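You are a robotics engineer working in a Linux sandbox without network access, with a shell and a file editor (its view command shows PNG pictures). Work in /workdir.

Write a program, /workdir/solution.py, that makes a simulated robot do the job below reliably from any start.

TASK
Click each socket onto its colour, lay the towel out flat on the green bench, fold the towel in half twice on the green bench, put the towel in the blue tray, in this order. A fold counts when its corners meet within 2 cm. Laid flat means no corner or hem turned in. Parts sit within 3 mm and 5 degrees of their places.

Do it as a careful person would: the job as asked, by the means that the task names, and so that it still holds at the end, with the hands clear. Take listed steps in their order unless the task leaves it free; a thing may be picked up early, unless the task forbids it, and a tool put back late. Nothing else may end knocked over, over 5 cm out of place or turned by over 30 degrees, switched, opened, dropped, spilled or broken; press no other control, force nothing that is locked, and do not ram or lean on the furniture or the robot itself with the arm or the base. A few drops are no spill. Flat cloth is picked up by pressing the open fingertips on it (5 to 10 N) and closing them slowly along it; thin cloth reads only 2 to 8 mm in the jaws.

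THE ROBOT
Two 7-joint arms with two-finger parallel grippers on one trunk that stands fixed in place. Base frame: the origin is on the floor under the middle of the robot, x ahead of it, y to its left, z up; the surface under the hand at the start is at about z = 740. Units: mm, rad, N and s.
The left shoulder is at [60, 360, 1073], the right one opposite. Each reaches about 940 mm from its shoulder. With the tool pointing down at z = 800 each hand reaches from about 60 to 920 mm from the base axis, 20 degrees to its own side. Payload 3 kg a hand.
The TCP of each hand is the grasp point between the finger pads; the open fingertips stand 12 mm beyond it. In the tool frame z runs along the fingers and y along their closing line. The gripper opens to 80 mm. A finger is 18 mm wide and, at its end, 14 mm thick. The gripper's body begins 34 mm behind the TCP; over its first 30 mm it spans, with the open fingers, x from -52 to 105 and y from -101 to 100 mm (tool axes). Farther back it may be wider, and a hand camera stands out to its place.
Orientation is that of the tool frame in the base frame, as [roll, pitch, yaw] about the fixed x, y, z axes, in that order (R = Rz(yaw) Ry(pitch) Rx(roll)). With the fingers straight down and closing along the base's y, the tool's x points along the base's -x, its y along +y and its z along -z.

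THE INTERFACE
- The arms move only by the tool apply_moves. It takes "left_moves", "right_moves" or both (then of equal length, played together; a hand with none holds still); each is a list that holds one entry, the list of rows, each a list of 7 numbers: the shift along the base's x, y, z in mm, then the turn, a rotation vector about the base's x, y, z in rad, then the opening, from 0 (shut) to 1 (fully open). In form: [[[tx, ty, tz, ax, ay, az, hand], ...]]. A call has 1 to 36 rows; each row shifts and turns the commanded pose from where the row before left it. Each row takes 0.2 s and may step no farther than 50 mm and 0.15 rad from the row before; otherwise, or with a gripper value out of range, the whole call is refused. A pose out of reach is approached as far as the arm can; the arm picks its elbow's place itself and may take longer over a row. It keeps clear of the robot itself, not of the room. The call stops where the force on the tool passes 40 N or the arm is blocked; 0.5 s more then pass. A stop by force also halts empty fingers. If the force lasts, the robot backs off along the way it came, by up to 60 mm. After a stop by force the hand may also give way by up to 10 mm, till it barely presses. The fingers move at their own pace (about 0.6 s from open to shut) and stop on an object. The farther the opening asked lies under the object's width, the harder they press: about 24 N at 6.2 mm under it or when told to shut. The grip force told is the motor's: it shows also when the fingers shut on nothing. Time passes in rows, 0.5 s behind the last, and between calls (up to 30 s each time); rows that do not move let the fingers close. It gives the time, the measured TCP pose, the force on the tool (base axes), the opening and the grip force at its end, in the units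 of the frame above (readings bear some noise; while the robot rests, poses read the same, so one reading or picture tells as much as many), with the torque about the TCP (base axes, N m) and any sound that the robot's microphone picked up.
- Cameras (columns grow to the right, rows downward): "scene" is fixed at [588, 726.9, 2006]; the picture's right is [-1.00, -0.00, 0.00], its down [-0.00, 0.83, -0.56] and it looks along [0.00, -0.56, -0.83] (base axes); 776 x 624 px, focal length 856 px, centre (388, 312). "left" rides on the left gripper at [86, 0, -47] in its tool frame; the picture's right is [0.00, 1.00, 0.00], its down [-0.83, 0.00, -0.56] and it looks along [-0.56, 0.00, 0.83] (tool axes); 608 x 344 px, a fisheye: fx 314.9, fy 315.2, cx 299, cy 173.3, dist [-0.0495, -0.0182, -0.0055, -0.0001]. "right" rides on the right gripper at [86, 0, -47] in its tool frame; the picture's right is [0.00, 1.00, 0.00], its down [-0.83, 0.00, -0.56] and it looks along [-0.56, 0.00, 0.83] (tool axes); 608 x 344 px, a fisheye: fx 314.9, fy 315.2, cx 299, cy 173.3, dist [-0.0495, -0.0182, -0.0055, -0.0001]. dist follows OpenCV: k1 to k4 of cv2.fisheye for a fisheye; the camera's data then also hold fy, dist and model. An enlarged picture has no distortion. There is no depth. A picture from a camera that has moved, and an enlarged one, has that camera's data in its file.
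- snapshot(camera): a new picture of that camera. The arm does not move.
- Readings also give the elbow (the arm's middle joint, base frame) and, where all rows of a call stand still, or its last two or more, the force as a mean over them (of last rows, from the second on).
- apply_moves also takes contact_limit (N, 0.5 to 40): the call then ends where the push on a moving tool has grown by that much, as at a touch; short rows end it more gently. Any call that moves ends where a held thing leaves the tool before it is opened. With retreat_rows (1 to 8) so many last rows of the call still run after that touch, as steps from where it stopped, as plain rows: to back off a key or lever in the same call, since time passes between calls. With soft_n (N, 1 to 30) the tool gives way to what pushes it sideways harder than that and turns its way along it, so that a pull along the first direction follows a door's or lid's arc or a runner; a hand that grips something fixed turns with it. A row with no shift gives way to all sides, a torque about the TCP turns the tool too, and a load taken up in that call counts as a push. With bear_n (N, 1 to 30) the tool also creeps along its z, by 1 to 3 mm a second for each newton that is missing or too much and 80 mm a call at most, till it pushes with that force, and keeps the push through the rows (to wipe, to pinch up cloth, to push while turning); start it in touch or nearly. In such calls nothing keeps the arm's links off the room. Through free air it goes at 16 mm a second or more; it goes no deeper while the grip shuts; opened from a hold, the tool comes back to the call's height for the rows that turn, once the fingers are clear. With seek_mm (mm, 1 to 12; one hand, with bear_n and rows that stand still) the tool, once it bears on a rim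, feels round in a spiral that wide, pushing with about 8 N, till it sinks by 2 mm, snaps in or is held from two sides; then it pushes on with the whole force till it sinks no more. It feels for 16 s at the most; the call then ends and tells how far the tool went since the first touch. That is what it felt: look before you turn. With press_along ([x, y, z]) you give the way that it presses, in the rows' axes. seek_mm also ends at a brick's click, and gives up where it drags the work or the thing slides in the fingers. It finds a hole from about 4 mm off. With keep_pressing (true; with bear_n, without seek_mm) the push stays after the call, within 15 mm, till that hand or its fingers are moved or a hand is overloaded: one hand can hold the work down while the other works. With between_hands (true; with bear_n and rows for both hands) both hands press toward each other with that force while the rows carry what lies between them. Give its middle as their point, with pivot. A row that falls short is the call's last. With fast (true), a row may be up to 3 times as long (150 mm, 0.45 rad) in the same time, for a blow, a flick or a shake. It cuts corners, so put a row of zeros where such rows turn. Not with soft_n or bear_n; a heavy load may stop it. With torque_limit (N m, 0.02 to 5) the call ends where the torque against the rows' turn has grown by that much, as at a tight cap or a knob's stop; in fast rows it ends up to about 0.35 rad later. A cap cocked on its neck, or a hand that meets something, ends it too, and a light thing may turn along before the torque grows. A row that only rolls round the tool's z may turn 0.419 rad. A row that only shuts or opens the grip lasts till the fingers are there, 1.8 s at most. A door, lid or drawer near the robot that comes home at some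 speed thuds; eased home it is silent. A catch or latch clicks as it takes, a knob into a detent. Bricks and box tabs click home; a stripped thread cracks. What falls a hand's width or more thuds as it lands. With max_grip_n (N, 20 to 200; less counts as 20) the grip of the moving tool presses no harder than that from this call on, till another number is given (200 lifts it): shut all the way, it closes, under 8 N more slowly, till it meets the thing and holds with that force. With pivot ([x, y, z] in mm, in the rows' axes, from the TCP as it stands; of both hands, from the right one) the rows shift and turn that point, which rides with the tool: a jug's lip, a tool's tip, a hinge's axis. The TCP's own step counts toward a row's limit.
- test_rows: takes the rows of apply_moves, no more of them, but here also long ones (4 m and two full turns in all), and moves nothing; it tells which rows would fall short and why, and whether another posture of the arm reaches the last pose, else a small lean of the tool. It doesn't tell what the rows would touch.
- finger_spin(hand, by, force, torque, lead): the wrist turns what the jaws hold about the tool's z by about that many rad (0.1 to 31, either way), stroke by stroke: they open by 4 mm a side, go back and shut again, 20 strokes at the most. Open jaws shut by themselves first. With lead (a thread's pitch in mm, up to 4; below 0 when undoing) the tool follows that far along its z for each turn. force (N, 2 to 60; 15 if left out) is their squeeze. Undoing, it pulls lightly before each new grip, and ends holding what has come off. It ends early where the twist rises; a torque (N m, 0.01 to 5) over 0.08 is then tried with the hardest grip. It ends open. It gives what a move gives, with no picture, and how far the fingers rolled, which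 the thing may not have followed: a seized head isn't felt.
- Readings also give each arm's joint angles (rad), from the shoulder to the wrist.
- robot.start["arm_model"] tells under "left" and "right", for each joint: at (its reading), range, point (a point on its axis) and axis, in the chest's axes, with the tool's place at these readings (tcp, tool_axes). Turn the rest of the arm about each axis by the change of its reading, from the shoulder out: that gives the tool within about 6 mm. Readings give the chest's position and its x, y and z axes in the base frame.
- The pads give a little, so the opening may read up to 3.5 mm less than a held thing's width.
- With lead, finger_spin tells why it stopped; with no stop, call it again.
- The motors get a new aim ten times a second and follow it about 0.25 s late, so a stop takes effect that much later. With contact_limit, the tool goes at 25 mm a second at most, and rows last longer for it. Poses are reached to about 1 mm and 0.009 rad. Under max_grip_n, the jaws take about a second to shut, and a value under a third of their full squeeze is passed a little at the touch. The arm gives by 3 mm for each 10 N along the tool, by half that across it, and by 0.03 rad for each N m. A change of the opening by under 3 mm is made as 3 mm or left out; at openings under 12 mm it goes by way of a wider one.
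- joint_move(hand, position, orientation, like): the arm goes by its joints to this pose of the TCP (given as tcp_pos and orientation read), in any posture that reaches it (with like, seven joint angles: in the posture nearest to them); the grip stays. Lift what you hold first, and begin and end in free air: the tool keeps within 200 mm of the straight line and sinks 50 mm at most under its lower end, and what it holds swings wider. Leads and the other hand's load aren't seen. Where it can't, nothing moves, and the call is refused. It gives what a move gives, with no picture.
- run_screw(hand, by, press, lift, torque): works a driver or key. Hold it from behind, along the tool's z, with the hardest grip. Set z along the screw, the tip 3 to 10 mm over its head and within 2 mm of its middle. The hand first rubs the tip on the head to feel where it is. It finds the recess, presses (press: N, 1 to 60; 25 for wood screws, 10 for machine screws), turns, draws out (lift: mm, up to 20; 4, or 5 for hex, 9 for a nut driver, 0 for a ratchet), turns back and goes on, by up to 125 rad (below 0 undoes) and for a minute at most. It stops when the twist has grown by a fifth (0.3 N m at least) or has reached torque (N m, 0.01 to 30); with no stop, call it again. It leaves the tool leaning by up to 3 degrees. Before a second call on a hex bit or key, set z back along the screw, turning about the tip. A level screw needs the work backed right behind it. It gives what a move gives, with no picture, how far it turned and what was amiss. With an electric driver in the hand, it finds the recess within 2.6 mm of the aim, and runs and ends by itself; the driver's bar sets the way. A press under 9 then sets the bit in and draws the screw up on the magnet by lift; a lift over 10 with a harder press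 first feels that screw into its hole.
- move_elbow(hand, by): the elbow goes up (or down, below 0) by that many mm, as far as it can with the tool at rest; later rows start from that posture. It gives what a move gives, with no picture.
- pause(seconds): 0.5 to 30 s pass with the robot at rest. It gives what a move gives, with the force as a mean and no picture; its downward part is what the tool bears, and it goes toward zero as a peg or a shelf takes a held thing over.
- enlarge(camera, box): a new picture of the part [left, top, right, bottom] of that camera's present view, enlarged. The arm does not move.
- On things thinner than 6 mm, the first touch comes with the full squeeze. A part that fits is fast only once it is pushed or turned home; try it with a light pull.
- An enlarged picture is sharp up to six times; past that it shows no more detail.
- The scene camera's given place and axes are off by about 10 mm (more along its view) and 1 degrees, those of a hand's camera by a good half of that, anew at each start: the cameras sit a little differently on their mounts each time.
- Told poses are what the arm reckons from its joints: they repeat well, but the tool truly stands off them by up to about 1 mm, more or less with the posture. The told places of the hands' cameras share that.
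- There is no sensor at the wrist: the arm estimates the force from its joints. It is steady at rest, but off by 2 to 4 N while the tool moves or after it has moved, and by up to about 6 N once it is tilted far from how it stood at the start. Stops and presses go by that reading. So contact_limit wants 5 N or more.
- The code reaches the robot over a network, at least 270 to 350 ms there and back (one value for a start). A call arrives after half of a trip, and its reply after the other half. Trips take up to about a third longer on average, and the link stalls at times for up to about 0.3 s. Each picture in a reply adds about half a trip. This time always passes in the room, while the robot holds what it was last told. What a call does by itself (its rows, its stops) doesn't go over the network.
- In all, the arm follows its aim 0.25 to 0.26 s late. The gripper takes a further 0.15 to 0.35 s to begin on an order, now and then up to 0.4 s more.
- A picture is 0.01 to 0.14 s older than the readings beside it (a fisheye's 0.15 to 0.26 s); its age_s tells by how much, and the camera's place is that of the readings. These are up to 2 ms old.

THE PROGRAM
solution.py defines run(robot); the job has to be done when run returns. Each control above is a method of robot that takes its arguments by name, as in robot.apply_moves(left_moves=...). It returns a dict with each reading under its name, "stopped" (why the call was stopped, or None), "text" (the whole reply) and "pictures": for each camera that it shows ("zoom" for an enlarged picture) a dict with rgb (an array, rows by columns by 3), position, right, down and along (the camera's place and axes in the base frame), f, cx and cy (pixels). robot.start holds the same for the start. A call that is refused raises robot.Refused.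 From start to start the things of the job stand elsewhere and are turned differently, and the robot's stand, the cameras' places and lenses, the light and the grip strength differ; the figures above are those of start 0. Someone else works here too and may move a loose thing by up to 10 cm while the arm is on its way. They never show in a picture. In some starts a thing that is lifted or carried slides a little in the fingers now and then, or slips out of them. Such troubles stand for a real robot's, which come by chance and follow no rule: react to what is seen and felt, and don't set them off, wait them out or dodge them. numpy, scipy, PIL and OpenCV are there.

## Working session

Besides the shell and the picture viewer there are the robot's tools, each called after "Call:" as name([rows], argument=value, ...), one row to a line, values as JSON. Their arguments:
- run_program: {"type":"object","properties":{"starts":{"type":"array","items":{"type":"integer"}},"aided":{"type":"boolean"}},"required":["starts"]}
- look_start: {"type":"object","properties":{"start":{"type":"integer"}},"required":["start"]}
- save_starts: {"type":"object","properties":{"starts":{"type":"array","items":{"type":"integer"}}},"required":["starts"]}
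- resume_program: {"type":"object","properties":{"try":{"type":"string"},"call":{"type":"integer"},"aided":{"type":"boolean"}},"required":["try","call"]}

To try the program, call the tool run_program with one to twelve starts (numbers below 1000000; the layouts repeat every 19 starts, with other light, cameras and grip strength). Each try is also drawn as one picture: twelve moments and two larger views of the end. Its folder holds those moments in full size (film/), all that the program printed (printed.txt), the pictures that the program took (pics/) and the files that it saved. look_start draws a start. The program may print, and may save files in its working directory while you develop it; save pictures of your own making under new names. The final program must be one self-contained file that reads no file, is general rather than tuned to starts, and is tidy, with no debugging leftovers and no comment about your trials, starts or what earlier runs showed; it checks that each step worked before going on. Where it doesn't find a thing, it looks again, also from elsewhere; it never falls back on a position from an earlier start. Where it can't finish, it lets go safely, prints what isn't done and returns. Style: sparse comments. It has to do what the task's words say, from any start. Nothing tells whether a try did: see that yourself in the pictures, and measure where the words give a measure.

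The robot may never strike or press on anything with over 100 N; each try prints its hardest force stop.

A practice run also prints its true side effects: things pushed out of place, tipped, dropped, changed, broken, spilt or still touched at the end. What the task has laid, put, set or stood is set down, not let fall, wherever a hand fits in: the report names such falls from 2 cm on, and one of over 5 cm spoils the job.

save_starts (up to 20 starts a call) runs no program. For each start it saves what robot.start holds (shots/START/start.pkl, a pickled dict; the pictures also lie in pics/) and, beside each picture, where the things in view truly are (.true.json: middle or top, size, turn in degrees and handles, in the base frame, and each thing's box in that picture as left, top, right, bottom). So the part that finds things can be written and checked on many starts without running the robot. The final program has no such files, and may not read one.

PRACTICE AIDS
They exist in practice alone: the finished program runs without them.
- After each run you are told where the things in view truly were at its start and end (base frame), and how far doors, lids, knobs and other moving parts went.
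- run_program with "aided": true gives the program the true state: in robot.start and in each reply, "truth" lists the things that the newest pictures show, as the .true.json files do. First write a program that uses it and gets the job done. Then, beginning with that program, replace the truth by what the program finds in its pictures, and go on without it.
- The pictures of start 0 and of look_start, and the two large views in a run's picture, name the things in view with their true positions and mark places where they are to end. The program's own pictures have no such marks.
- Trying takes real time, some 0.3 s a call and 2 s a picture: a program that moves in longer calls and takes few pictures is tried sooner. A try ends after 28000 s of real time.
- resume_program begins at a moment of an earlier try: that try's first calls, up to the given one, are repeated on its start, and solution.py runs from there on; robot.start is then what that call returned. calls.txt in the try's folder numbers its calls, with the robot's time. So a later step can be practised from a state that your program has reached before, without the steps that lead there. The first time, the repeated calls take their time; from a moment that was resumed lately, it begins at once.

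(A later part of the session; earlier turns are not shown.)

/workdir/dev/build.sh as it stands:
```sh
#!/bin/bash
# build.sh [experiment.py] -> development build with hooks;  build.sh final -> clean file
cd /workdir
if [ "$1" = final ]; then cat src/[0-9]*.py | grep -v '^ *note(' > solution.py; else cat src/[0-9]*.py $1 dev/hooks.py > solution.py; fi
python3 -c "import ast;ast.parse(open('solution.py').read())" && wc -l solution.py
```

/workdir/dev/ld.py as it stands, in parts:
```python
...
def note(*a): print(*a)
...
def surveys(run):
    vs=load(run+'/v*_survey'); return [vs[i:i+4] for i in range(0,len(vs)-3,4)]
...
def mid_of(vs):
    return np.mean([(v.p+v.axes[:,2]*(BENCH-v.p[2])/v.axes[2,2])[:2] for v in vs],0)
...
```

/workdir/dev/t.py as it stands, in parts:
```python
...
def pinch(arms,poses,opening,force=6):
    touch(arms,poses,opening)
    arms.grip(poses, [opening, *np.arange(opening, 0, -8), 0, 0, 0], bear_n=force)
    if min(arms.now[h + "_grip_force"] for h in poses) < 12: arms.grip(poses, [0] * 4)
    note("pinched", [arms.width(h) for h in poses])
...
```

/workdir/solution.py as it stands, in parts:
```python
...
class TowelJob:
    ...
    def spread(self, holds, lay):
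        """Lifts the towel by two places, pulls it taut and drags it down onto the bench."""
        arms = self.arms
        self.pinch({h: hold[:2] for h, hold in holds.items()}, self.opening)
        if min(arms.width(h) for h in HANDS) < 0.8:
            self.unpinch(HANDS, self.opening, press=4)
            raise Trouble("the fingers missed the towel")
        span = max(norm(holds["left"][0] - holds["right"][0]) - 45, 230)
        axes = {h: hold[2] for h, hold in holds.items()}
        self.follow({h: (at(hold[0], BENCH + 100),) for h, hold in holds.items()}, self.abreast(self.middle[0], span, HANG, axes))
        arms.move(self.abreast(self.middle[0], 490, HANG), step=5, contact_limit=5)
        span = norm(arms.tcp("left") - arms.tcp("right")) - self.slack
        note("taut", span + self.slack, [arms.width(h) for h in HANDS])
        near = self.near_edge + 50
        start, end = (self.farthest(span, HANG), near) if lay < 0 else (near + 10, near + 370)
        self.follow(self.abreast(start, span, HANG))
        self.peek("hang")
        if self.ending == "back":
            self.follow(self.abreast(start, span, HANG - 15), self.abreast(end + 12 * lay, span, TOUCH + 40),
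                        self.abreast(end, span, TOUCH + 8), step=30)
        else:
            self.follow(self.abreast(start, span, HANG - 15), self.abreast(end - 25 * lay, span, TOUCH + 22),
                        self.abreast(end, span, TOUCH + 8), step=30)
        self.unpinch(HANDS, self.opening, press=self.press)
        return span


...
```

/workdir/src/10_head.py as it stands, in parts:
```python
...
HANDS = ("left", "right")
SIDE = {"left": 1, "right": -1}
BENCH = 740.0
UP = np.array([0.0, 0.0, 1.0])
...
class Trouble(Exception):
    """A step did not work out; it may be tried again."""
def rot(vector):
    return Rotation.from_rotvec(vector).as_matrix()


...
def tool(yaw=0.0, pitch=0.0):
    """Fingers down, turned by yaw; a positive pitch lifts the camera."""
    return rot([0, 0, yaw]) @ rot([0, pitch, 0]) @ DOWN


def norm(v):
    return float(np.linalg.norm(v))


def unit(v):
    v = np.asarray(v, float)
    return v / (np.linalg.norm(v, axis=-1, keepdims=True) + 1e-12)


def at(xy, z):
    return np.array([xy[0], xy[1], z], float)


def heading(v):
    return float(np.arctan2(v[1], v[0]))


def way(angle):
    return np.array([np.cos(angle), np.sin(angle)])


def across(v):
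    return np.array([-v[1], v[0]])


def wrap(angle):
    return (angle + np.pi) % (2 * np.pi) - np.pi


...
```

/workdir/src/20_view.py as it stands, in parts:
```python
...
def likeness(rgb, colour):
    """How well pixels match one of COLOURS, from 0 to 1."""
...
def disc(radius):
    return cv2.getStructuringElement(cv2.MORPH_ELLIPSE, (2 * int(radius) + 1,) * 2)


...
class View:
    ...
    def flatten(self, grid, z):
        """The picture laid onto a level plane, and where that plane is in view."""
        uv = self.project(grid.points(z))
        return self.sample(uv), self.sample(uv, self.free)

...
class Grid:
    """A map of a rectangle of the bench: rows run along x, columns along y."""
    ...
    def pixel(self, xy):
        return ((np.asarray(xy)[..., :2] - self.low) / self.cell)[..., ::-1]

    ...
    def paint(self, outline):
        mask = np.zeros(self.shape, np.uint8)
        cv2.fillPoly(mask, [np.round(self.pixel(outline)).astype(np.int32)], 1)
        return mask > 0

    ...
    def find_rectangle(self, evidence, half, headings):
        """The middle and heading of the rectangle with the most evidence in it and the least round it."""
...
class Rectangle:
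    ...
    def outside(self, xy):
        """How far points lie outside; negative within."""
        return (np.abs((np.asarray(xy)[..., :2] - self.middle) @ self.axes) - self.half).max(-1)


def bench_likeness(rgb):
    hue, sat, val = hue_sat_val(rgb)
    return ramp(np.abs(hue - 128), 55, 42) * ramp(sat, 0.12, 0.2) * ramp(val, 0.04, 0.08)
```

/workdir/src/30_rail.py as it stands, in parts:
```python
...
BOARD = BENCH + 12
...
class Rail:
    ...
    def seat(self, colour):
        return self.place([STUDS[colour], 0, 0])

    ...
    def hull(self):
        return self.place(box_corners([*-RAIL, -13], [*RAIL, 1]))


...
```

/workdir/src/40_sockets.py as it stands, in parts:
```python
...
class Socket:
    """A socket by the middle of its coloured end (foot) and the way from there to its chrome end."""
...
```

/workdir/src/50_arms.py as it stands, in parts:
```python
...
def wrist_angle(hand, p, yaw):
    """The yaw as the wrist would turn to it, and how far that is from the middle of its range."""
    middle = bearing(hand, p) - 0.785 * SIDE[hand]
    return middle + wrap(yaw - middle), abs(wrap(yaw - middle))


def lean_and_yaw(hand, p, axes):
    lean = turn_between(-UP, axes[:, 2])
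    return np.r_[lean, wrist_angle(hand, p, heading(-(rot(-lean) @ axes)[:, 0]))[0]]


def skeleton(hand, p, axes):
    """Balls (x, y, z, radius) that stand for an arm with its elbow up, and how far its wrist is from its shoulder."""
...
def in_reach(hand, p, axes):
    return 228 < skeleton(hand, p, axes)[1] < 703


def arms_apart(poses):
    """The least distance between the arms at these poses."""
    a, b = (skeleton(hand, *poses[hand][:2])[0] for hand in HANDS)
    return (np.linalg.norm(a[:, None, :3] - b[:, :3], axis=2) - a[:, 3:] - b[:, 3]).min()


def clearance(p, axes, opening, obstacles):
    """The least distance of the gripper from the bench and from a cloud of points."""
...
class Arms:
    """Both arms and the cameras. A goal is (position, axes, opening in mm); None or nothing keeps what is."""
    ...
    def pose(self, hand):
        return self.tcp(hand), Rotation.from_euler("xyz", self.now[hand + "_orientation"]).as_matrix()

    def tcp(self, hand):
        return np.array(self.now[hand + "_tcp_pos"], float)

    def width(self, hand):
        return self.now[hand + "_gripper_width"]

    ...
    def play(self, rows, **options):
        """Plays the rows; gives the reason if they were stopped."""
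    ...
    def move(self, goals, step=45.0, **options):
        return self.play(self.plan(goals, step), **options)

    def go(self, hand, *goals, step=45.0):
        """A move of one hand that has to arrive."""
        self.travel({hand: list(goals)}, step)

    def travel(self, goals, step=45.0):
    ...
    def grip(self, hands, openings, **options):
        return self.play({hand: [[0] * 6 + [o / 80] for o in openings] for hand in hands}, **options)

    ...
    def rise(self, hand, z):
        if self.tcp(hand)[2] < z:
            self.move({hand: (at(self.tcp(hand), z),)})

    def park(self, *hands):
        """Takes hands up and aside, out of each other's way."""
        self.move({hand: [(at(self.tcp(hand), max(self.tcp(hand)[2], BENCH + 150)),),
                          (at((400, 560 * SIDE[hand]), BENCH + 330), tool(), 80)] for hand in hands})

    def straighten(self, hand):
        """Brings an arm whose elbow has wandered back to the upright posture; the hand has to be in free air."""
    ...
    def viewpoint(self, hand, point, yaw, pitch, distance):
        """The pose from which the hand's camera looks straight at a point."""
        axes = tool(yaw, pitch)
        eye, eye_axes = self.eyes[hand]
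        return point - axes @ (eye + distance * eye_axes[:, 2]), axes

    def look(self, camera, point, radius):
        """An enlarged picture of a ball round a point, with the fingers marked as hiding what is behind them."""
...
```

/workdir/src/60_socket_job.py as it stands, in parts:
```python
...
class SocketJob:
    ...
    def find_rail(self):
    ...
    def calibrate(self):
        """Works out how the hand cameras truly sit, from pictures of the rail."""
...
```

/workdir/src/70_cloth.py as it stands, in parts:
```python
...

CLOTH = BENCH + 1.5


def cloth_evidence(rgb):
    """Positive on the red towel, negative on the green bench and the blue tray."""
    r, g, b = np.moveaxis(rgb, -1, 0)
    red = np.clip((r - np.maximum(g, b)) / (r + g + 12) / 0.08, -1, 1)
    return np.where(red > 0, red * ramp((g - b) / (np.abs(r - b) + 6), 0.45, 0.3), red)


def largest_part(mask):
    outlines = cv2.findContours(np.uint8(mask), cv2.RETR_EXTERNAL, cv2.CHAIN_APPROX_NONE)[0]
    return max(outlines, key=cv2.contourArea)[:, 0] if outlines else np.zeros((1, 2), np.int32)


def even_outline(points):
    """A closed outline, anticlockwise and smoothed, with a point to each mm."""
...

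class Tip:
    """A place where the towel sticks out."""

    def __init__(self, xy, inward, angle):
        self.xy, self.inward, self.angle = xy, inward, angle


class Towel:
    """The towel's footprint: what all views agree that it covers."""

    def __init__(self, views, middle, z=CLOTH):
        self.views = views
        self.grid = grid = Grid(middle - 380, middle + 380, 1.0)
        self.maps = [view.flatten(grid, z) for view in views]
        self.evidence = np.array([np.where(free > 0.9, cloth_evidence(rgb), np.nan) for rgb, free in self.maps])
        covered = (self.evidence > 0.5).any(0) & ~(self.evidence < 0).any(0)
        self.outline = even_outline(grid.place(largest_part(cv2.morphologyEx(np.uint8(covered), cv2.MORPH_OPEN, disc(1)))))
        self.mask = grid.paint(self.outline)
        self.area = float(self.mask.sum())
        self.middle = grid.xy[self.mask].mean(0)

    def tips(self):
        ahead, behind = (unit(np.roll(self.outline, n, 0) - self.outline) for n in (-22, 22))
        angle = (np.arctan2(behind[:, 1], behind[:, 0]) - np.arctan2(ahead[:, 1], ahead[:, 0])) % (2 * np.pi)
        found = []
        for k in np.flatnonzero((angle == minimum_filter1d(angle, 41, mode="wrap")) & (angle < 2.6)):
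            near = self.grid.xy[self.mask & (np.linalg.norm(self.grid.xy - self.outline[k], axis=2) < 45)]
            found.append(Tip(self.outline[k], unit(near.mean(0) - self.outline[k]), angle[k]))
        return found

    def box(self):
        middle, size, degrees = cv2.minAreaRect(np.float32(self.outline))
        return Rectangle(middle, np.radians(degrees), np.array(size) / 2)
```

```bash
cd /workdir && cp src/80_towel_job.py dev/old_80.py && python3 - <<'EOF'
s=open('src/70_cloth.py').read()
s=s[:s.index('class Tip:')].replace("CLOTH = BENCH + 1.5\n","CLOTH = BENCH + 1.5\nTOWEL = 372.0\n")
s+='''class Tip:
    """A place where the towel sticks out; crisp is the chance that it is one of the towel's own corners."""

    def __init__(self, xy, inward, crisp):
        self.xy, self.inward, self.crisp = xy, inward, crisp


class Towel:
    """The towel's footprint: what all views agree that it covers."""

    def __init__(self, views, middle, left_out=(), z=CLOTH):
        self.grid = grid = Grid(middle - 400, middle + 400, 1.0)
        self.maps = [view.flatten(grid, z) for view in views]
        self.evidence = np.array([np.where(free > 0.9, cloth_evidence(rgb), 0) for rgb, free in self.maps])
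        covered = (self.evidence > 0.5).any(0) & ~(self.evidence < 0).any(0)
        for outline in left_out:
            covered &= ~grid.paint(outline)
        self.outline = even_outline(grid.place(largest_part(cv2.morphologyEx(np.uint8(covered), cv2.MORPH_OPEN, disc(1)))))
        self.mask = grid.paint(self.outline)
        self.share = self.mask.sum() / TOWEL ** 2
        self.middle = grid.xy[self.mask].mean(0)
        if self.share > 0.05:
            self.measure_lift()
            self.fit_sides()

    def measure_lift(self):
        """How far the views differ along the outline: little at a flat hem, more at a fold."""
        along = unit(np.roll(self.outline, -4, 0) - np.roll(self.outline, 4, 0))
        beyond = self.outline[:, None] - across(along.T).T[:, None] * np.arange(0.5, 14)[:, None]
        column, row = np.moveaxis(np.clip(np.round(self.grid.pixel(beyond)).astype(int), 0, len(self.mask) - 1), -1, 0)
        self.lift = np.sort((self.evidence[:, row, column] > 0).sum(2), axis=0)[-2]

    def fit_sides(self):
        """Fits four straight sides; side k runs anticlockwise from corner k to the next."""
        middle, size, degrees = cv2.minAreaRect(np.float32(self.outline))
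        rough = Rectangle(middle, np.radians(degrees), np.array(size) / 2).outline()
        ways = unit(np.roll(rough, -1, 0) - rough)
        self.nearest = np.array([(self.outline - c) @ across(w) for c, w in zip(rough, ways)]).argmin(0)
        lines = []
        for k in range(4):
            points = self.outline[self.nearest == k]
            points = points if len(points) > 20 else np.linspace(rough[k], rough[(k + 1) % 4], 9)
            vx, vy, x, y = cv2.fitLine(np.float32(points), cv2.DIST_L1, 0, 0.01, 0.01).ravel()
            along = np.array([vx, vy]) * np.sign(ways[k] @ [vx, vy])
            lines.append((-across(along), np.array([x, y])) if along @ ways[k] > 0.9 else (-across(ways[k]), rough[k]))
        self.normals = np.array([normal for normal, _ in lines], float)
        offsets = np.array([normal @ point for normal, point in lines])
        self.corners = np.array([np.linalg.solve(self.normals[[k - 1, k]], offsets[[k - 1, k]]) for k in range(4)])
        self.lengths = np.linalg.norm(np.roll(self.corners, -1, 0) - self.corners, axis=1)
        self.gaps = np.linalg.norm(self.corners[:, None] - self.outline, axis=2).min(1)
        astray = np.abs(self.outline @ self.normals.T - offsets).min(1)
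        self.astray = np.array([astray[self.nearest == k].max(initial=0) for k in range(4)])

    def facing(self, direction):
        """The side that looks most nearly this way."""
        return int((self.normals @ direction).argmax())

    def on_side(self, k, shift=0.0):
        """The outline's point at the middle of a side, or so far anticlockwise from it."""
        k %= 4
        along = across(self.normals[k])
        aim = (self.corners[k] + self.corners[(k + 1) % 4]) / 2 + shift * along
        near = self.outline[np.argsort(np.linalg.norm(self.outline - aim, axis=1))[:25]]
        return aim + self.normals[k] * np.median((near - aim) @ self.normals[k])

    def is_oblong(self, k, length, breadth, slack, gap):
        """Whether it is a clean rectangle whose side k has this length."""
        return (np.abs(np.roll(self.lengths, -k) - [length, breadth] * 2).max() < slack
                and max(self.gaps.max(), self.astray.max()) < gap)

    def tips(self):
        def angles(reach):
            ahead, behind = (np.roll(self.outline, n, 0) - self.outline for n in (-reach, reach))
            return (np.arctan2(behind[:, 1], behind[:, 0]) - np.arctan2(ahead[:, 1], ahead[:, 0])) % (2 * np.pi)

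        close, angle, wide = angles(8), angles(22), angles(45)
        found = []
        for k in np.flatnonzero((angle == minimum_filter1d(angle, 41, mode="wrap")) & (angle < 2.6)):
            near = self.grid.xy[self.mask & (np.linalg.norm(self.grid.xy - self.outline[k], axis=2) < 45)]
            lift = max(self.lift.take(k + side * np.arange(6, 41), mode="wrap").mean() for side in (-1, 1))
            odds = 3.8 - 2.8 * max(close[k] - 1.9, 0) - 1.1 * abs(wide[k] - 1.6) - 1.6 * np.log1p(lift)
            found.append(Tip(self.outline[k], unit(near.mean(0) - self.outline[k]), 1 / (1 + np.exp(-odds))))
        return found

    def still_at(self, view, xy):
        """Whether a new picture shows the outline round a place as it was."""
        rgb, free = view.flatten(self.grid, CLOTH)
        seen = (free > 0.9) & (np.linalg.norm(self.grid.xy - xy, axis=2) < 50)
        evidence = cloth_evidence(rgb[seen])
        return np.where(self.mask[seen], evidence < -0.3, evidence > 0.3).sum() < 0.1 * seen.sum() + 50
'''
open('src/70_cloth.py','w').write(s)
EOF
cat > src/75_tray.py <<'EOF'


# ---------------------------------------------------------------- the tray

TRAY = np.array([130.0, 130.0])
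RIM = BENCH + 30


class Tray:
    """The tray, which the right hand slides aside for the towel's sake and later back."""

    def __init__(self, arms):
        self.arms = arms
        self.place = None
        self.moved, self.turned = np.zeros(2), 0.0

    def overlook(self, xy, yaw=0.9, pitch=0.4, radius=520):
        arms = self.arms
        p, axes = arms.viewpoint("right", at(xy, BENCH), yaw, pitch, 430)
        arms.move({"right": [(at(arms.tcp("right"), max(arms.tcp("right")[2], BENCH + 150)),), (p, axes, 80)]})
        return arms.look("right", at(xy, BENCH), radius)

    def find(self, xy):
        for shift in ((0, 0), (0, -200), (200, 0), (0, 300)):
            spot = np.array(xy) + shift
            for _ in range(3):
                view = self.overlook(spot)
                grid = Grid(spot - 420, spot + 420, 3.0)
                rgb, free = view.flatten(grid, RIM)
                place, score = grid.find_rectangle((likeness(rgb, 5) - bench_likeness(rgb)) * free, TRAY,
                                                   np.radians(np.arange(-45, 45, 1.0)))
                note("tray", place.middle, place.angle * 57.3, score)
                if score < 0.22:
                    break
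                if norm(place.middle - spot) < 90 and score > 0.35:
                    self.place = place
                    return view
                spot = place.middle
        raise Trouble("the tray was not found")

    def slide(self, shift, turn):
        """Slides it, then looks how far it went; tries again if that is not near enough."""
        arms = self.arms
        goal = self.moved + shift, self.turned + turn
        for _ in range(4):
            shift, turn, before = goal[0] - self.moved, goal[1] - self.turned, self.place
            if norm(shift) < 15 and abs(turn) < 0.12:
                return
            try:
                held = self.pull(shift, turn)
            except Trouble as trouble:
                note("TROUBLE", trouble)
                held = False
            arms.grip(["right"], [26])
            arms.rise("right", RIM + 100)
            self.find(before.middle + held * shift)
            arms.straighten("right")
            if held:
                self.moved = self.moved + self.place.middle - before.middle
                self.turned += turn + wrap(4 * (self.place.angle - before.angle - turn)) / 4
        raise Trouble("the tray could not be slid into place")

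    def pull(self, shift, turn):
        """Takes the tray by a wall and pulls it along; tells whether the wall was in the fingers."""
        arms, place = self.arms, self.place
        paths = []
        for normal, side in product(np.r_[place.axes.T, -place.axes.T], (1, -1)):
            arm, yaw = at(normal * (TRAY[0] - 2), 0), heading(normal) + side * np.pi / 2
            paths.append([(at(place.middle + t * shift, RIM - 6) + rot(t * t * turn * UP) @ arm, tool(yaw + t * t * turn))
                          for t in np.linspace(0, 1, 6)])
        path = min(paths, key=lambda path: max(abs(skeleton("right", *pose)[1] - 500) / 50
                                               + wrist_angle("right", pose[0], lean_and_yaw("right", *pose)[3])[1] for pose in path))
        p, axes = path[0]
        arms.go("right", (p + 120 * UP, axes, 26), (p + 30 * UP,))
        if arms.move({"right": (p,)}, step=5, contact_limit=9):
            return False
        arms.grip(["right"], [0] * 3)
        note("wall", arms.width("right"))
        if arms.width("right") < 0.8:
            return False
        arms.move({"right": [(p + UP, axes) for p, axes in path[1:]]}, step=15)
        return True
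EOF
cat > src/80_towel_job.py <<'EOF'


# ---------------------------------------------------------------- spreading and folding the towel

TOUCH = BENCH + 14
HOVER = BENCH + 75
HANG = BENCH + 385
HELD = 0.8
FIRST_LAY, SECOND_LAY = way(np.radians(235)), way(np.radians(-50))


def lay_path(start, shift, drop):
    """The arc along which hanging cloth is laid down, so that its hem trails."""
    return [at(start + shift * np.sin(t) ** 1.18, TOUCH + 13 + (drop - 25) * max(np.cos(t), 0) ** 1.18)
            for t in np.linspace(0, np.pi / 2, 11)]


class TowelJob:
    """A station is a dict of (position, axes) for the hands at work."""

    def __init__(self, arms, rail, board):
        self.arms, self.tray = arms, Tray(arms)
        self.left_out = [rail.outline(10), board.outline(10)]
        self.left_limit = np.r_[rail.outline(), board.outline()][:, 1].min()
        sockets = [Socket(c, rail.seat(c), rail.up).hull(2) for c in range(8)]
        self.fixtures = np.concatenate(sockets + [np.linspace(rail.hull()[:4], rail.hull()[4:], 40).reshape(-1, 3),
                                                  board.rim(BOARD)])
        self.near_edge = 315.0
        self.missed = []
        self.chance = np.random.default_rng(0)

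    @property
    def middle(self):
        return np.array([self.near_edge + 220, self.left_limit - 262])

    def run(self):
        self.make_room()
        for attempts_left in range(4, -1, -1):
            try:
                self.put_in_tray(self.fold_again(self.fold_once(self.lay_flat())))
                return
            except Trouble as trouble:
                note("TROUBLE", trouble)
                self.let_go()
                if not attempts_left:
                    raise

    # -- looking

    def make_room(self):
        """Measures the bench, and slides the tray aside and square to it."""
        views = self.views_round(self.middle, 480)
        grid = Grid([100, self.left_limit - 480], [700, self.left_limit - 30], 2.0)
        maps = [view.flatten(grid, BENCH) for view in views]
        top = np.all([(np.maximum(bench_likeness(rgb), cloth_evidence(rgb)) > 0.4) | (free < 0.9) for rgb, free in maps], axis=0)
        self.near_edge = grid.xy[np.cumsum(top.mean(1) - 0.35).argmin(), 0, 0] + 2
        note("bench", self.near_edge, self.left_limit)
        self.arms.park("left")
        self.tray.find((520, self.left_limit - 520))
        place = self.tray.place
        shift = np.array([self.middle[0] + 20, min(self.left_limit - 645, place.middle[1])]) - place.middle
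        if abs(shift[0]) > 60 or shift[1] < -15 or abs(place.angle) > 0.15:
            self.tray.slide(shift, -place.angle)

    def views_round(self, middle, radius):
        arms, views = self.arms, []
        for far in HANDS:
            goals = {}
            for hand in HANDS:
                p, axes = arms.viewpoint(hand, at(middle, BENCH), -SIDE[hand] * (2.36 if hand == far else 0.9), 0, 500)
                goals[hand] = [(at(arms.tcp(hand), max(arms.tcp(hand)[2], BENCH + 120)),), (p, axes, 80)]
            arms.move(goals)
            views += [arms.look(hand, at(middle, BENCH), radius) for hand in HANDS]
        for hand in HANDS:
            arms.straighten(hand)
        return views

    def survey(self):
        for shift, radius in (((0, 0), 350), ((0, -150), 520), ((60, 150), 520)):
            towel = Towel(self.views_round(self.middle + shift, radius), self.middle + shift, self.left_out)
            note("STATE", towel.share, truth(self, towel), *([towel.lengths, towel.gaps, towel.astray] if towel.share > 0.05 else []))
            if towel.share > 0.1:
                return towel
        raise Trouble("the towel was not found")

    # -- planning

    def possible(self, *stations, opening=50):
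        """Whether the arms can take these stations, clear of each other and of the things about."""
        obstacles = np.r_[self.fixtures, self.tray.place.rim(RIM)] + 8 * UP
        for station in stations:
            for hand, (p, axes) in station.items():
                if (not in_reach(hand, p, axes) or wrist_angle(hand, p, lean_and_yaw(hand, p, axes)[3])[1] > 2.6
                        or p[2] < HOVER and clearance(p + 8 * UP, axes, opening, obstacles) < 7):
                    return False
            if len(station) == 2 and arms_apart(station) < 36:
                return False
        return True

    def within_bounds(self, corners, overhang=0.0):
        rim = np.linspace(corners, np.roll(corners, 1, 0), 12).reshape(-1, 2)
        return (corners[:, 0].min() > self.near_edge + 5 - overhang and corners[:, 1].max() < self.left_limit - 8
                and self.tray.place.outside(rim).min() > 5)

    # -- handling cloth

    def follow(self, *stations, step=45.0, **options):
        return self.arms.move({hand: [station[hand] for station in stations] for hand in stations[0]}, step, **options)

    def holding(self):
        return [hand for hand in HANDS if self.arms.opening[hand] < 1 and self.arms.width(hand) > HELD]

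    def carry(self, *stations, step=25.0):
        stopped = self.follow(*stations, step=step)
        if len(self.holding()) < len(stations[0]):
            raise Trouble("the towel slipped out of the fingers")
        if stopped or max(norm(self.arms.tcp(hand) - pose[0]) for hand, pose in stations[-1].items()) > 25:
            raise Trouble("a hand did not get through with the towel")

    def hover(self, station, opening):
        """Brings the hands over a station, each from its own side; a hand that is not needed keeps away."""
        arms, goals = self.arms, {}
        for hand in HANDS:
            here, side = arms.tcp(hand), SIDE[hand]
            p, axes = station.get(hand, (at((400, 560 * side), 0), tool()))
            wide = at((p[0], side * max(side * p[1], side * self.middle[1] + 200)), BENCH + (150 if hand in station else 330))
            if len(station) == 1 and hand in station and norm(here[:2] - p[:2]) < 400 and here[2] < BENCH + 200:
                wide = at((here + p) / 2, HOVER + 30)
            goals[hand] = [(at(here, max(here[2], HOVER + 30)),), (wide, axes, opening),
                           (at(p, HOVER) if hand in station else wide,)]
        arms.travel(goals)

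    def touch(self, station, opening):
        self.arms.travel({hand: [(at(p, TOUCH + 12), axes, opening)] for hand, (p, axes) in station.items()}, step=25)
        self.arms.move({hand: (at(p, TOUCH + 1),) for hand, (p, _) in station.items()}, step=5, contact_limit=9)

    def withdraw(self, hands):
        arms = self.arms
        apart = 50 * unit(at(arms.tcp("left") - arms.tcp("right"), 0)) * (len(hands) == 2)
        high = {hand: at(arms.tcp(hand), max(arms.tcp(hand)[2], HOVER + 15)) for hand in hands}
        arms.move({hand: [(p,), (p + SIDE[hand] * apart + 20 * UP,)] for hand, p in high.items()}, step=30)

    def check_unmoved(self, towel, station):
        for hand, (p, _) in station.items():
            if not towel.still_at(self.arms.look(hand, at(p, CLOTH), 60), p[:2]):
                note("MOVED", hand)
                return False
        return True

    def pinch(self, station, opening, tries=3):
        """Presses the open fingertips on the cloth and closes them; a hand that gets nothing tries wider."""
        arms = self.arms
        for more in range(tries):
            wide = opening + 8 * more
            if more:
                arms.move({hand: [(at(p, TOUCH + 20),), (None, None, wide), ()] for hand, (p, _) in station.items()})
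            self.touch(station, wide)
            arms.grip(station, [wide, *np.arange(wide, 0, -8), 0, 0, 0], bear_n=7 + more)
            if min(arms.now[hand + "_grip_force"] for hand in station) < 12:
                arms.grip(station, [0] * 4)
            note("pinched", [arms.width(hand) for hand in station])
            station = {hand: pose for hand, pose in station.items() if arms.width(hand) < HELD}
            if not station:
                return
        self.missed += [p[:2] for p, _ in station.values()]
        raise Trouble("the fingers missed the towel")

    def release(self, hands, ahead):
        """Opens the fingers and takes them up, out of the way of the pleat as it falls ahead."""
        self.arms.grip(hands, [30])
        self.arms.move({hand: [(self.arms.tcp(hand) + at(12 * ahead, 12),), (self.arms.tcp(hand) + at(25 * ahead, 45),)]
                        for hand in hands}, step=15)
        self.withdraw(hands)

    def let_go(self):
        """Gets the hands empty and clear after a mishap, laying down what they hold."""
        arms, hands = self.arms, self.holding()
        if len(hands) == 1 and arms.tcp(hands[0])[2] > HOVER:
            try:
                return self.lay_by_one(hands[0])
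            except Trouble:
                hands = self.holding()
        if hands:
            arms.move({hand: (at(arms.tcp(hand), min(arms.tcp(hand)[2], HOVER)),) for hand in hands})
            arms.move({hand: (at(arms.tcp(hand), TOUCH + 10),) for hand in hands}, step=5, contact_limit=9)
        arms.grip(HANDS, [40])
        self.withdraw(HANDS)

    # -- laying it flat

    def lay_flat(self):
        smoothed = []
        for _ in range(22):
            towel = self.survey()
            if towel.is_oblong(0, TOWEL, TOWEL, 10, 9) and self.within_bounds(towel.corners):
                return towel
            try:
                if towel.share > 0.86 and towel.is_oblong(0, TOWEL, TOWEL, 48, 48) and len(smoothed) < 3:
                    self.smooth(towel, smoothed)
                else:
                    smoothed = []
                    self.spread(towel)
            except Trouble as trouble:
                note("TROUBLE", trouble)
                self.let_go()
        raise Trouble("the towel would not lie flat")

    def lay_ends(self, lay, span):
        """Where along x a lay of the whole towel begins and ends."""
        if lay > 0:
            return self.near_edge + 15, self.near_edge + 400
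        far = next(x for x in np.arange(self.near_edge + 445, 0, -5.0)
                   if all(in_reach(hand, p, tool()) for hand, (p, _) in self.abreast(x, span, HANG).items()))
        return far, np.clip(far - 385, self.near_edge + 40, self.near_edge + 60)

    def abreast(self, x, span, z, axes=None):
        return {hand: (np.array([x, self.middle[1] + SIDE[hand] * span / 2, z]), axes and axes[hand]) for hand in HANDS}

    def plan_spread(self, towel, tips, style):
        """How to take two tips, one to a hand: the stations from the pinch till it hangs, and the way to lay along x."""
        line = tips["left"].xy - tips["right"].xy
        swing = wrap(np.pi / 2 - heading(line))
        lay = 1 if (towel.middle - tips["right"].xy) @ across(line) > 0 else -1
        behind, aside, closing, opening = style
        choices = {hand: [] for hand in HANDS}
        for hand, tip in tips.items():
            side = SIDE[hand]
            turn = swing + np.clip(wrap(heading([-lay, -side]) - heading(tip.inward) - swing), -1.2, 1.2)
            p = at(tip.xy, TOUCH) + rot(heading(tip.inward) * UP - heading([-lay, -side]) * UP) @ [-lay * behind, -side * aside, 0]
            for flip in (0, np.pi):
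                yaw = wrist_angle(hand, p, heading([-lay * np.cos(closing), -side * np.sin(closing)]) + flip - turn)[0]
                angle, strain = wrist_angle(hand, self.middle + [0, 150 * side], yaw + turn)
                if abs(angle - yaw - turn) < 0.1 and strain < 2.4 and self.possible({hand: (p, tool(yaw))}, opening=opening + 8):
                    choices[hand].append((strain, p, yaw, turn))
        for pair in sorted(product(*choices.values()), key=lambda pair: pair[0][0] + pair[1][0]):
            middle, half = (pair[0][1] + pair[1][1]) / 2, (pair[0][1] - pair[1][1]) / 2
            shrink = max(norm(half) - 12, 115) / norm(half) - 1
            stations = [{hand: (at(middle + t * (at(self.middle, 0) - middle), TOUCH + (HANG - TOUCH) * np.sqrt(t))
                                + SIDE[hand] * (1 + t * shrink) * rot(t * swing * UP) @ half, tool(yaw + t * turn))
                         for hand, (_, _, yaw, turn) in zip(HANDS, pair)} for t in np.linspace(0, 1, 7)]
            if self.possible(*stations, opening=opening):
                return stations, lay
        return None

    def spread(self, towel):
        """Takes the towel by what seem to be neighbouring corners, or else by one tip, and lays it down afresh."""
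        tips = towel.tips()
        worth = {tip: np.sqrt(tip.crisp) + 0.15 * self.chance.random()
                 - 0.5 * sum(norm(tip.xy - xy) < 40 for xy in self.missed[-4:]) for tip in tips}

        def merit(pair):
            line = pair[0].xy - pair[1].xy
            length = norm(line)
            return worth[pair[0]] + worth[pair[1]] + (length / 350 if length < TOWEL + 18 else 0) + 0.15 * line[1] / length

        style = STYLE(self, towel)
        pairs = [pair for pair in permutations(tips, 2) if norm(pair[0].xy - pair[1].xy) > 150 and (pair[0].xy - pair[1].xy)[1] > -90]
        for pair in sorted(pairs, key=merit, reverse=True)[:8]:
            plan = self.plan_spread(towel, dict(zip(HANDS, pair)), style)
            if plan:
                note("## spread", style, plan[1], [(t.xy, t.crisp, label(self, t)) for t in pair])
                return self.lay_by_two(*plan, style[3])
        for tip in sorted(tips, key=worth.get, reverse=True) + [Tip(towel.middle, way(0), 0)]:
            for hand, turn in product(sorted(HANDS, key=lambda h: -SIDE[h] * tip.xy[1]), (0, np.pi, np.pi / 2, -np.pi / 2)):
                station = {hand: (at(tip.xy + 20 * tip.inward, TOUCH), tool(heading(tip.inward) + turn))}
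                if self.possible(station):
                    note("## by one", hand, tip.xy, tip.crisp, label(self, tip))
                    self.hover(station, 44)
                    self.pinch(station, 44)
                    return self.lay_by_one(hand)
        raise Trouble("the towel is out of reach")

    def lay_by_two(self, stations, lay, opening):
        """Lifts the towel by two places, pulls it taut and draws it down onto the bench."""
        arms = self.arms
        self.hover(stations[0], opening)
        self.pinch(stations[0], opening, tries=2)
        self.carry({hand: (p + 30 * UP, axes) for hand, (p, axes) in stations[0].items()}, *stations[1:], step=40)
        taut = self.follow(self.abreast(self.middle[0], 425, HANG), step=4, contact_limit=5)
        span = norm(arms.tcp("left") - arms.tcp("right")) - (12 if taut else 0)
        note("taut", span, [arms.width(hand) for hand in HANDS])
        start, end = self.lay_ends(lay, span)
        self.carry(self.abreast(start, span, HANG), step=30)
        self.carry(*(self.abreast(p[0], span, p[2]) for p in lay_path(np.array([start, 0]), np.array([end - start, 0]), TOWEL - 3)))
        self.release(HANDS, np.array([lay, 0.0]))

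    def lay_by_one(self, hand):
        arms = self.arms
        arms.park(*(other for other in HANDS if other != hand))
        end = self.middle + [-150, 120 * SIDE[hand]]
        start = self.middle + [140, 20 * SIDE[hand]]
        self.carry({hand: (at(arms.tcp(hand), max(arms.tcp(hand)[2], BENCH + 200)),)}, {hand: (at(start, HANG + 40), tool())}, step=40)
        self.carry(*({hand: (p,)} for p in lay_path(start, end - start, TOWEL + 40)[1:]))
        self.release([hand], unit(end - start))

    def plan_drag(self, corners, k, length):
        """Where to press by side k in order to draw the towel that way, and how far it can go."""
        a, b = corners[k], corners[(k + 1) % 4]
        along = unit(b - a)
        out = -across(along)
        best = (0, None, None)
        for inside, lean in ((24, 0), (40, 0.15), (80, 0.15)):
            ends = [a + 48 * along - inside * out, b - 48 * along - inside * out]
            spots = [dict(zip(HANDS, sorted(ends, key=lambda xy: -xy[1] - 0.1 * xy[0])))]
            for spot in spots + [{hand: sum(ends) / 2} for hand in sorted(HANDS, key=lambda h: -SIDE[h] * (a + b)[1])]:
                station = {}
                for hand, xy in spot.items():
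                    yaw = min((wrist_angle(hand, xy, heading(out) + flip) for flip in (0, np.pi)), key=lambda w: w[1])[0]
                    station[hand] = (at(xy, TOUCH), rot(at(-lean * along * np.sign(out[0]) * np.sign(along[1]) * np.sign(out[0]), 0)) @ tool(yaw))
                reach = 0
                while reach < length and self.within_bounds(corners[[k, (k + 1) % 4]] + (reach + 10) * out, 25) and self.possible(
                        station, {hand: (p + at((reach + 10) * out, 0), axes) for hand, (p, axes) in station.items()}, opening=30):
                    reach += 10
                if reach > best[0] + 15:
                    best = (reach, station, reach * out)
                if best[0] >= length - 15:
                    return best[1:]
        return best[1:]

    def drag(self, corners, k, length):
        station, shift = self.plan_drag(corners, k, length)
        note("## drag", k, length, station and list(station), shift)
        if not station:
            return corners
        self.hover(station, 30)
        self.touch(station, 30)
        count = int(np.ceil(norm(shift) / 10))
        rows = [[0] * 6 + [30 / 80]] * 2 + [[*shift / count, 0, 0, 0, 0, 30 / 80]] * count
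        self.arms.play({hand: rows for hand in station}, bear_n=5)
        self.withdraw(station)
        return corners + shift

    def smooth(self, towel, smoothed):
        """Draws the towel to and fro over the bench, which rolls out hems and corners that are turned under."""
        lifts = np.array([towel.lift[towel.nearest == k].mean() for k in range(4)])
        short = np.maximum(TOWEL - 5 - (np.roll(towel.lengths, 1) + np.roll(towel.lengths, -1)) / 2, 0)
        gaps = np.maximum(towel.gaps - 5, 0)
        faults = gaps + np.roll(gaps, -1) + short * (0.5 + 0.5 * (lifts > np.roll(lifts, 2))) + 0.3 * towel.astray
        faults *= [0.4 ** sum(abs(normal @ other) > 0.7 for other in smoothed) for normal in towel.normals]
        worst = int(faults.argmax())
        if not self.within_bounds(towel.corners) and faults.max() < 8:
            worst = towel.facing(towel.corners.mean(0) - self.middle)
        smoothed.append(towel.normals[worst])
        note("faults", faults, lifts, towel.normals[worst])
        off = (towel.corners.mean(0) - self.middle) @ towel.normals[worst]
        corners = self.drag(towel.corners, worst, max(80 - off, 40))
        off = (corners.mean(0) - self.middle) @ towel.normals[worst]
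        self.drag(corners, (worst + 2) % 4, max(off + 20, 40))

    # -- folding

    def fold(self, towel, station, facing, lay, centre, both_layers=None):
        """Lifts the cloth by its middle line, so that the halves hang together, and lays it down with the fold ahead.

        The half that looks toward facing comes to lie beneath, with the fold toward lay.
        """
        turn = wrap(heading(lay) - heading(facing))
        middle = sum(p for p, _ in station.values())[:2] / 2
        arm = {hand: at(p[:2] - middle + 2 * unit(p[:2] - middle), 0) for hand, (p, _) in station.items()}
        drop = TOWEL / 2 - 4

        def held(p, share):
            return {hand: (p + rot(share * turn * UP) @ arm[hand], rot(share * turn * UP) @ axes) for hand, (_, axes) in station.items()}

        start = centre - 121 * lay
        swing = [held(at(middle + t * (start - middle), BENCH + drop + 23), t) for t in np.linspace(0, 1, 9)]
        down = [held(p, 1) for p in lay_path(start, 196 * lay, drop)]
        if not self.possible(station, *swing[::2], down[-1]):
            raise Trouble("the towel lies where it cannot be folded")
        self.hover(station, 52)
        if not self.check_unmoved(towel, station):
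            self.withdraw(HANDS)
            return False
        self.pinch(station, 52)
        note([self.arms.look(hand, self.arms.tcp(hand), 50).name for hand in HANDS if both_layers])
        self.carry(*swing)
        note("hangs", [self.arms.width(hand) for hand in HANDS], self.arms.look("scene", at(start, 850), 260).name, truth(self))
        self.carry(*down, step=20)
        self.release(HANDS, lay)
        return True

    def fold_once(self, towel):
        for _ in range(3):
            k = towel.facing([-1, 0])
            station = {}
            for hand, side in zip(HANDS, (k - 1, k + 1)):
                out = towel.normals[side % 4]
                station[hand] = (at(towel.on_side(side, -10 * SIDE[hand]) - 11 * out, TOUCH), tool(heading(-out)))
            note("## fold 1")
            folded = self.fold(towel, station, towel.normals[k], FIRST_LAY, self.middle + [10, 0])
            towel = self.survey()
            if folded:
                if not towel.is_oblong(towel.facing(FIRST_LAY), TOWEL + 1, TOWEL / 2, 13, 13):
                    raise Trouble("the first fold is not neat")
                return towel
        raise Trouble("the towel does not lie still")

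    def fold_again(self, strip):
        for _ in range(3):
            spine = strip.facing(FIRST_LAY)
            station = {}
            for hand, side, inside, lean in (("left", spine + 2, 7, 0.12), ("right", spine, 13, 0.06)):
                out = strip.normals[side % 4]
                station[hand] = (at(strip.on_side(side, 7 * SIDE[hand]) - inside * out, TOUCH), tool(heading(-out), -lean))
            note("## fold 2")
            folded = self.fold(strip, station, strip.normals[(spine + 1) % 4], SECOND_LAY, self.middle + [-40, 40], "left")
            strip = self.survey()
            if folded:
                if not strip.is_oblong(0, TOWEL / 2, TOWEL / 2, 15, 14):
                    raise Trouble("the second fold is not neat")
                return strip
        raise Trouble("the towel does not lie still")

    # -- into the tray

    def put_in_tray(self, packet):
        """Takes the folded towel by its fold and tows it over the rim, so that it stays flat."""
        arms, tray = self.arms, self.tray
        arms.park("left")
        tray.find(tray.place.middle)
        k = packet.facing(SECOND_LAY)
        out = packet.normals[k]
        station = {"right": (at(packet.on_side(k) - 15 * out, TOUCH), rot(at(0.04 * across(out), 0)) @ tool(heading(out) + np.pi / 2))}
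        note("## tow")
        self.hover(station, 40)
        if not self.check_unmoved(packet, station):
            raise Trouble("the towel was moved")
        self.touch(station, 40)
        # The inner finger stays put and pins the layers while the outer one sweeps the fold up to it.
        gaps = np.r_[[40] * 3, np.arange(36, 8, -4), [0] * 4]
        creep = np.r_[0, 0, -np.diff(np.maximum(gaps, 6))[:-1]] / 2
        arms.play({"right": [[*-c * out, 0, 0, 0, 0, gap / 80] for c, gap in zip(creep, gaps)]}, bear_n=8)
        arms.grip(["right"], [0] * 2)
        note("spine", arms.width("right"))
        into = min(np.r_[tray.place.axes.T, -tray.place.axes.T], key=lambda axis: axis[1])
        p = arms.tcp("right")
        tail, stations = p[:2] - 100 * out, []
        for q in [p + 12 * UP] + [at(tray.place.middle + along * into, TOUCH + height)
                                  for along, height in ((-260, 25), (-170, 60), (-60, 60), (40, 40), (66, 14))]:
            for r in np.linspace(p, q, int(norm(q - p) / 20) + 2)[1:]:
                tail = r[:2] + 100 * unit(tail - r[:2])
                stations.append({"right": (r, tool(heading(r[:2] - tail) + np.pi / 2))})
            p = q
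        self.carry(*stations)
        arms.grip(["right"], [30])
        arms.rise("right", BENCH + 120)
        self.check_in_tray()

    def check_in_tray(self):
        middle = self.tray.place.middle
        packet = Towel([self.tray.overlook(middle, yaw, -0.2, 240) for yaw in (0.3, 2.4)], middle, z=CLOTH + 5)
        note("IN TRAY", packet.share, truth(self, packet), *([packet.lengths, packet.gaps, packet.astray, self.tray.place.outside(packet.outline).max()] if packet.share > 0.05 else []))
        if packet.share < 0.2 or self.tray.place.outside(packet.outline).max() > 0 or not packet.is_oblong(0, TOWEL / 2, TOWEL / 2, 20, 18):
            raise Trouble("the towel does not lie neatly in the tray")

    def return_tray(self):
        if self.tray.place:
            self.arms.park("left")
            self.tray.find(self.tray.place.middle)
            self.tray.slide(-self.tray.moved, -self.tray.turned)
EOF
cat > dev/xt.py <<'EOF'
def towel_truth(job):
    t=[t for t in (job.arms.robot.truth or []) if t['name']=='towel']
    return t[0] if t else None
def truth(job,towel=None):
    t=towel_truth(job)
    if not t: return ''
    C=np.array(t['own_corners']); D=np.linalg.norm(C[:,None]-C,axis=2)
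    return 'open %.2f z %s d %s'%(t['lies_open'],(C[:,2]-740).astype(int).tolist(),[int(D[i,j]) for i,j in ((0,1),(1,2),(2,3),(3,0),(0,2),(1,3))])
def label(job,tip):
    t=towel_truth(job)
    if not t: return ''
    d=np.linalg.norm(np.array(t['own_corners'])[:,:2]-tip.xy,axis=1); return '%d:%d'%(d.argmin(),d.min())
STYLES=((15,15,1.571,40),(13,13,-0.785,44))
def STYLE(job,towel):
    return STYLES[int(job.variant%2)] if towel.share>0.45 else STYLES[1]
EOF
cat > dev/x11.py <<'EOF'
def run(robot):
    arms=Arms(robot); sj=SocketJob(arms); sj.find_rail(); sj.calibrate()
    job=TowelJob(arms,sj.rail,sj.board); job.variant=int(abs(arms.mounts['left'][0])*1e5)
    try:
        job.make_room()
        job.put_in_tray(job.fold_again(job.fold_once(job.lay_flat())))
    except Trouble as e: note('TROUBLE',e); print(e); job.let_go()
    job.return_tray(); arms.park(*HANDS)
EOF
cat dev/xt.py dev/x11.py > dev/t.py; dev/build.sh dev/t.py
cat > dev/q.py <<'EOF'
exec(open('/workdir/dev/ld.py').read())
for r in ('017_start13','032_start13','016_start9'):
  for vs in surveys(r)[-3:]:
    t=time.time(); T=Towel(vs,mid_of(vs)); print(r,round(T.share,3),T.lengths,T.gaps,T.astray,[round(t.crisp,2) for t in T.tips()],[round(T.lift[T.nearest==k].mean(),1) for k in range(4)],round(time.time()-t,1))
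print(T.corners,T.normals,T.on_side(0,10))
EOF
python3 dev/q.py
```

```text
1884 solution.py
017_start13 1.018 [372.22 376.8  370.86 379.1 ] [7.87 4.42 5.55 4.23] [6.52 5.97 2.85 5.55] [np.float64(0.93), np.float64(0.84), np.float64(0.9), np.float64(0.6)] [np.float64(0.8), np.float64(1.3), np.float64(0.8), np.float64(1.1)] 0.3
017_start13 0.938 [360.04 356.22 356.54 362.58] [5.6  2.71 1.04 0.46] [3.84 7.08 3.57 2.99] [np.float64(0.92), np.float64(0.76), np.float64(0.88), np.float64(0.35)] [np.float64(1.1), np.float64(1.4), np.float64(0.9), np.float64(1.8)] 0.3
032_start13 0.5 [182.34 377.2  182.94 376.93] [6.99 2.79 3.85 7.89] [4.78 2.82 5.39 5.29] [np.float64(0.4), np.float64(0.36), np.float64(0.8), np.float64(0.67)] [np.float64(2.8), np.float64(10.7), np.float64(1.1), np.float64(0.2)] 0.2
032_start13 0.258 [188.19 188.22 190.14 187.49] [5.53 2.51 3.11 3.82] [3.99 1.29 2.2  3.24] [np.float64(0.57), np.float64(0.69), np.float64(0.66), np.float64(0.8)] [np.float64(2.5), np.float64(2.9), np.float64(4.2), np.float64(1.7)] 0.2
016_start9 0.941 [342.07 366.73 358.22 381.44] [ 9.27 10.57 17.    7.15] [ 7.71 13.87  4.95  5.61] [np.float64(0.54), np.float64(0.85), np.float64(0.45), np.float64(0.27)] [np.float64(2.8), np.float64(1.4), np.float64(2.3), np.float64(0.7)] 0.2
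016_start9 0.913 [364.87 358.71 380.71 326.01] [14.95 23.26  7.29 10.49] [16.02 11.98  6.85 11.73] [np.float64(0.43), np.float64(0.31), np.float64(0.81), np.float64(0.42), np.float64(0.75)] [np.float64(2.3), np.float64(2.8), np.float64(0.7), np.float64(2.0)] 0.2
016_start9 0.932 [376.28 353.25 371.95 338.51] [13.83 18.8   3.49  2.2 ] [13.76 11.93  5.67 10.83] [np.float64(0.67), np.float64(0.69), np.float64(0.91), np.float64(0.59), np.float64(0.71)] [np.float64(1.1), np.float64(1.5), np.float64(2.4), np.float64(2.4)] 0.3
[[ 327.68   68.53]
 [ 310.87 -307.37]
 [ 664.   -316.57]
 [ 665.93   55.38]] [[-1.    0.04]
 [-0.03 -1.  ]
 [ 1.   -0.01]
 [ 0.04  1.  ]] [ 318.47 -129.39]
```

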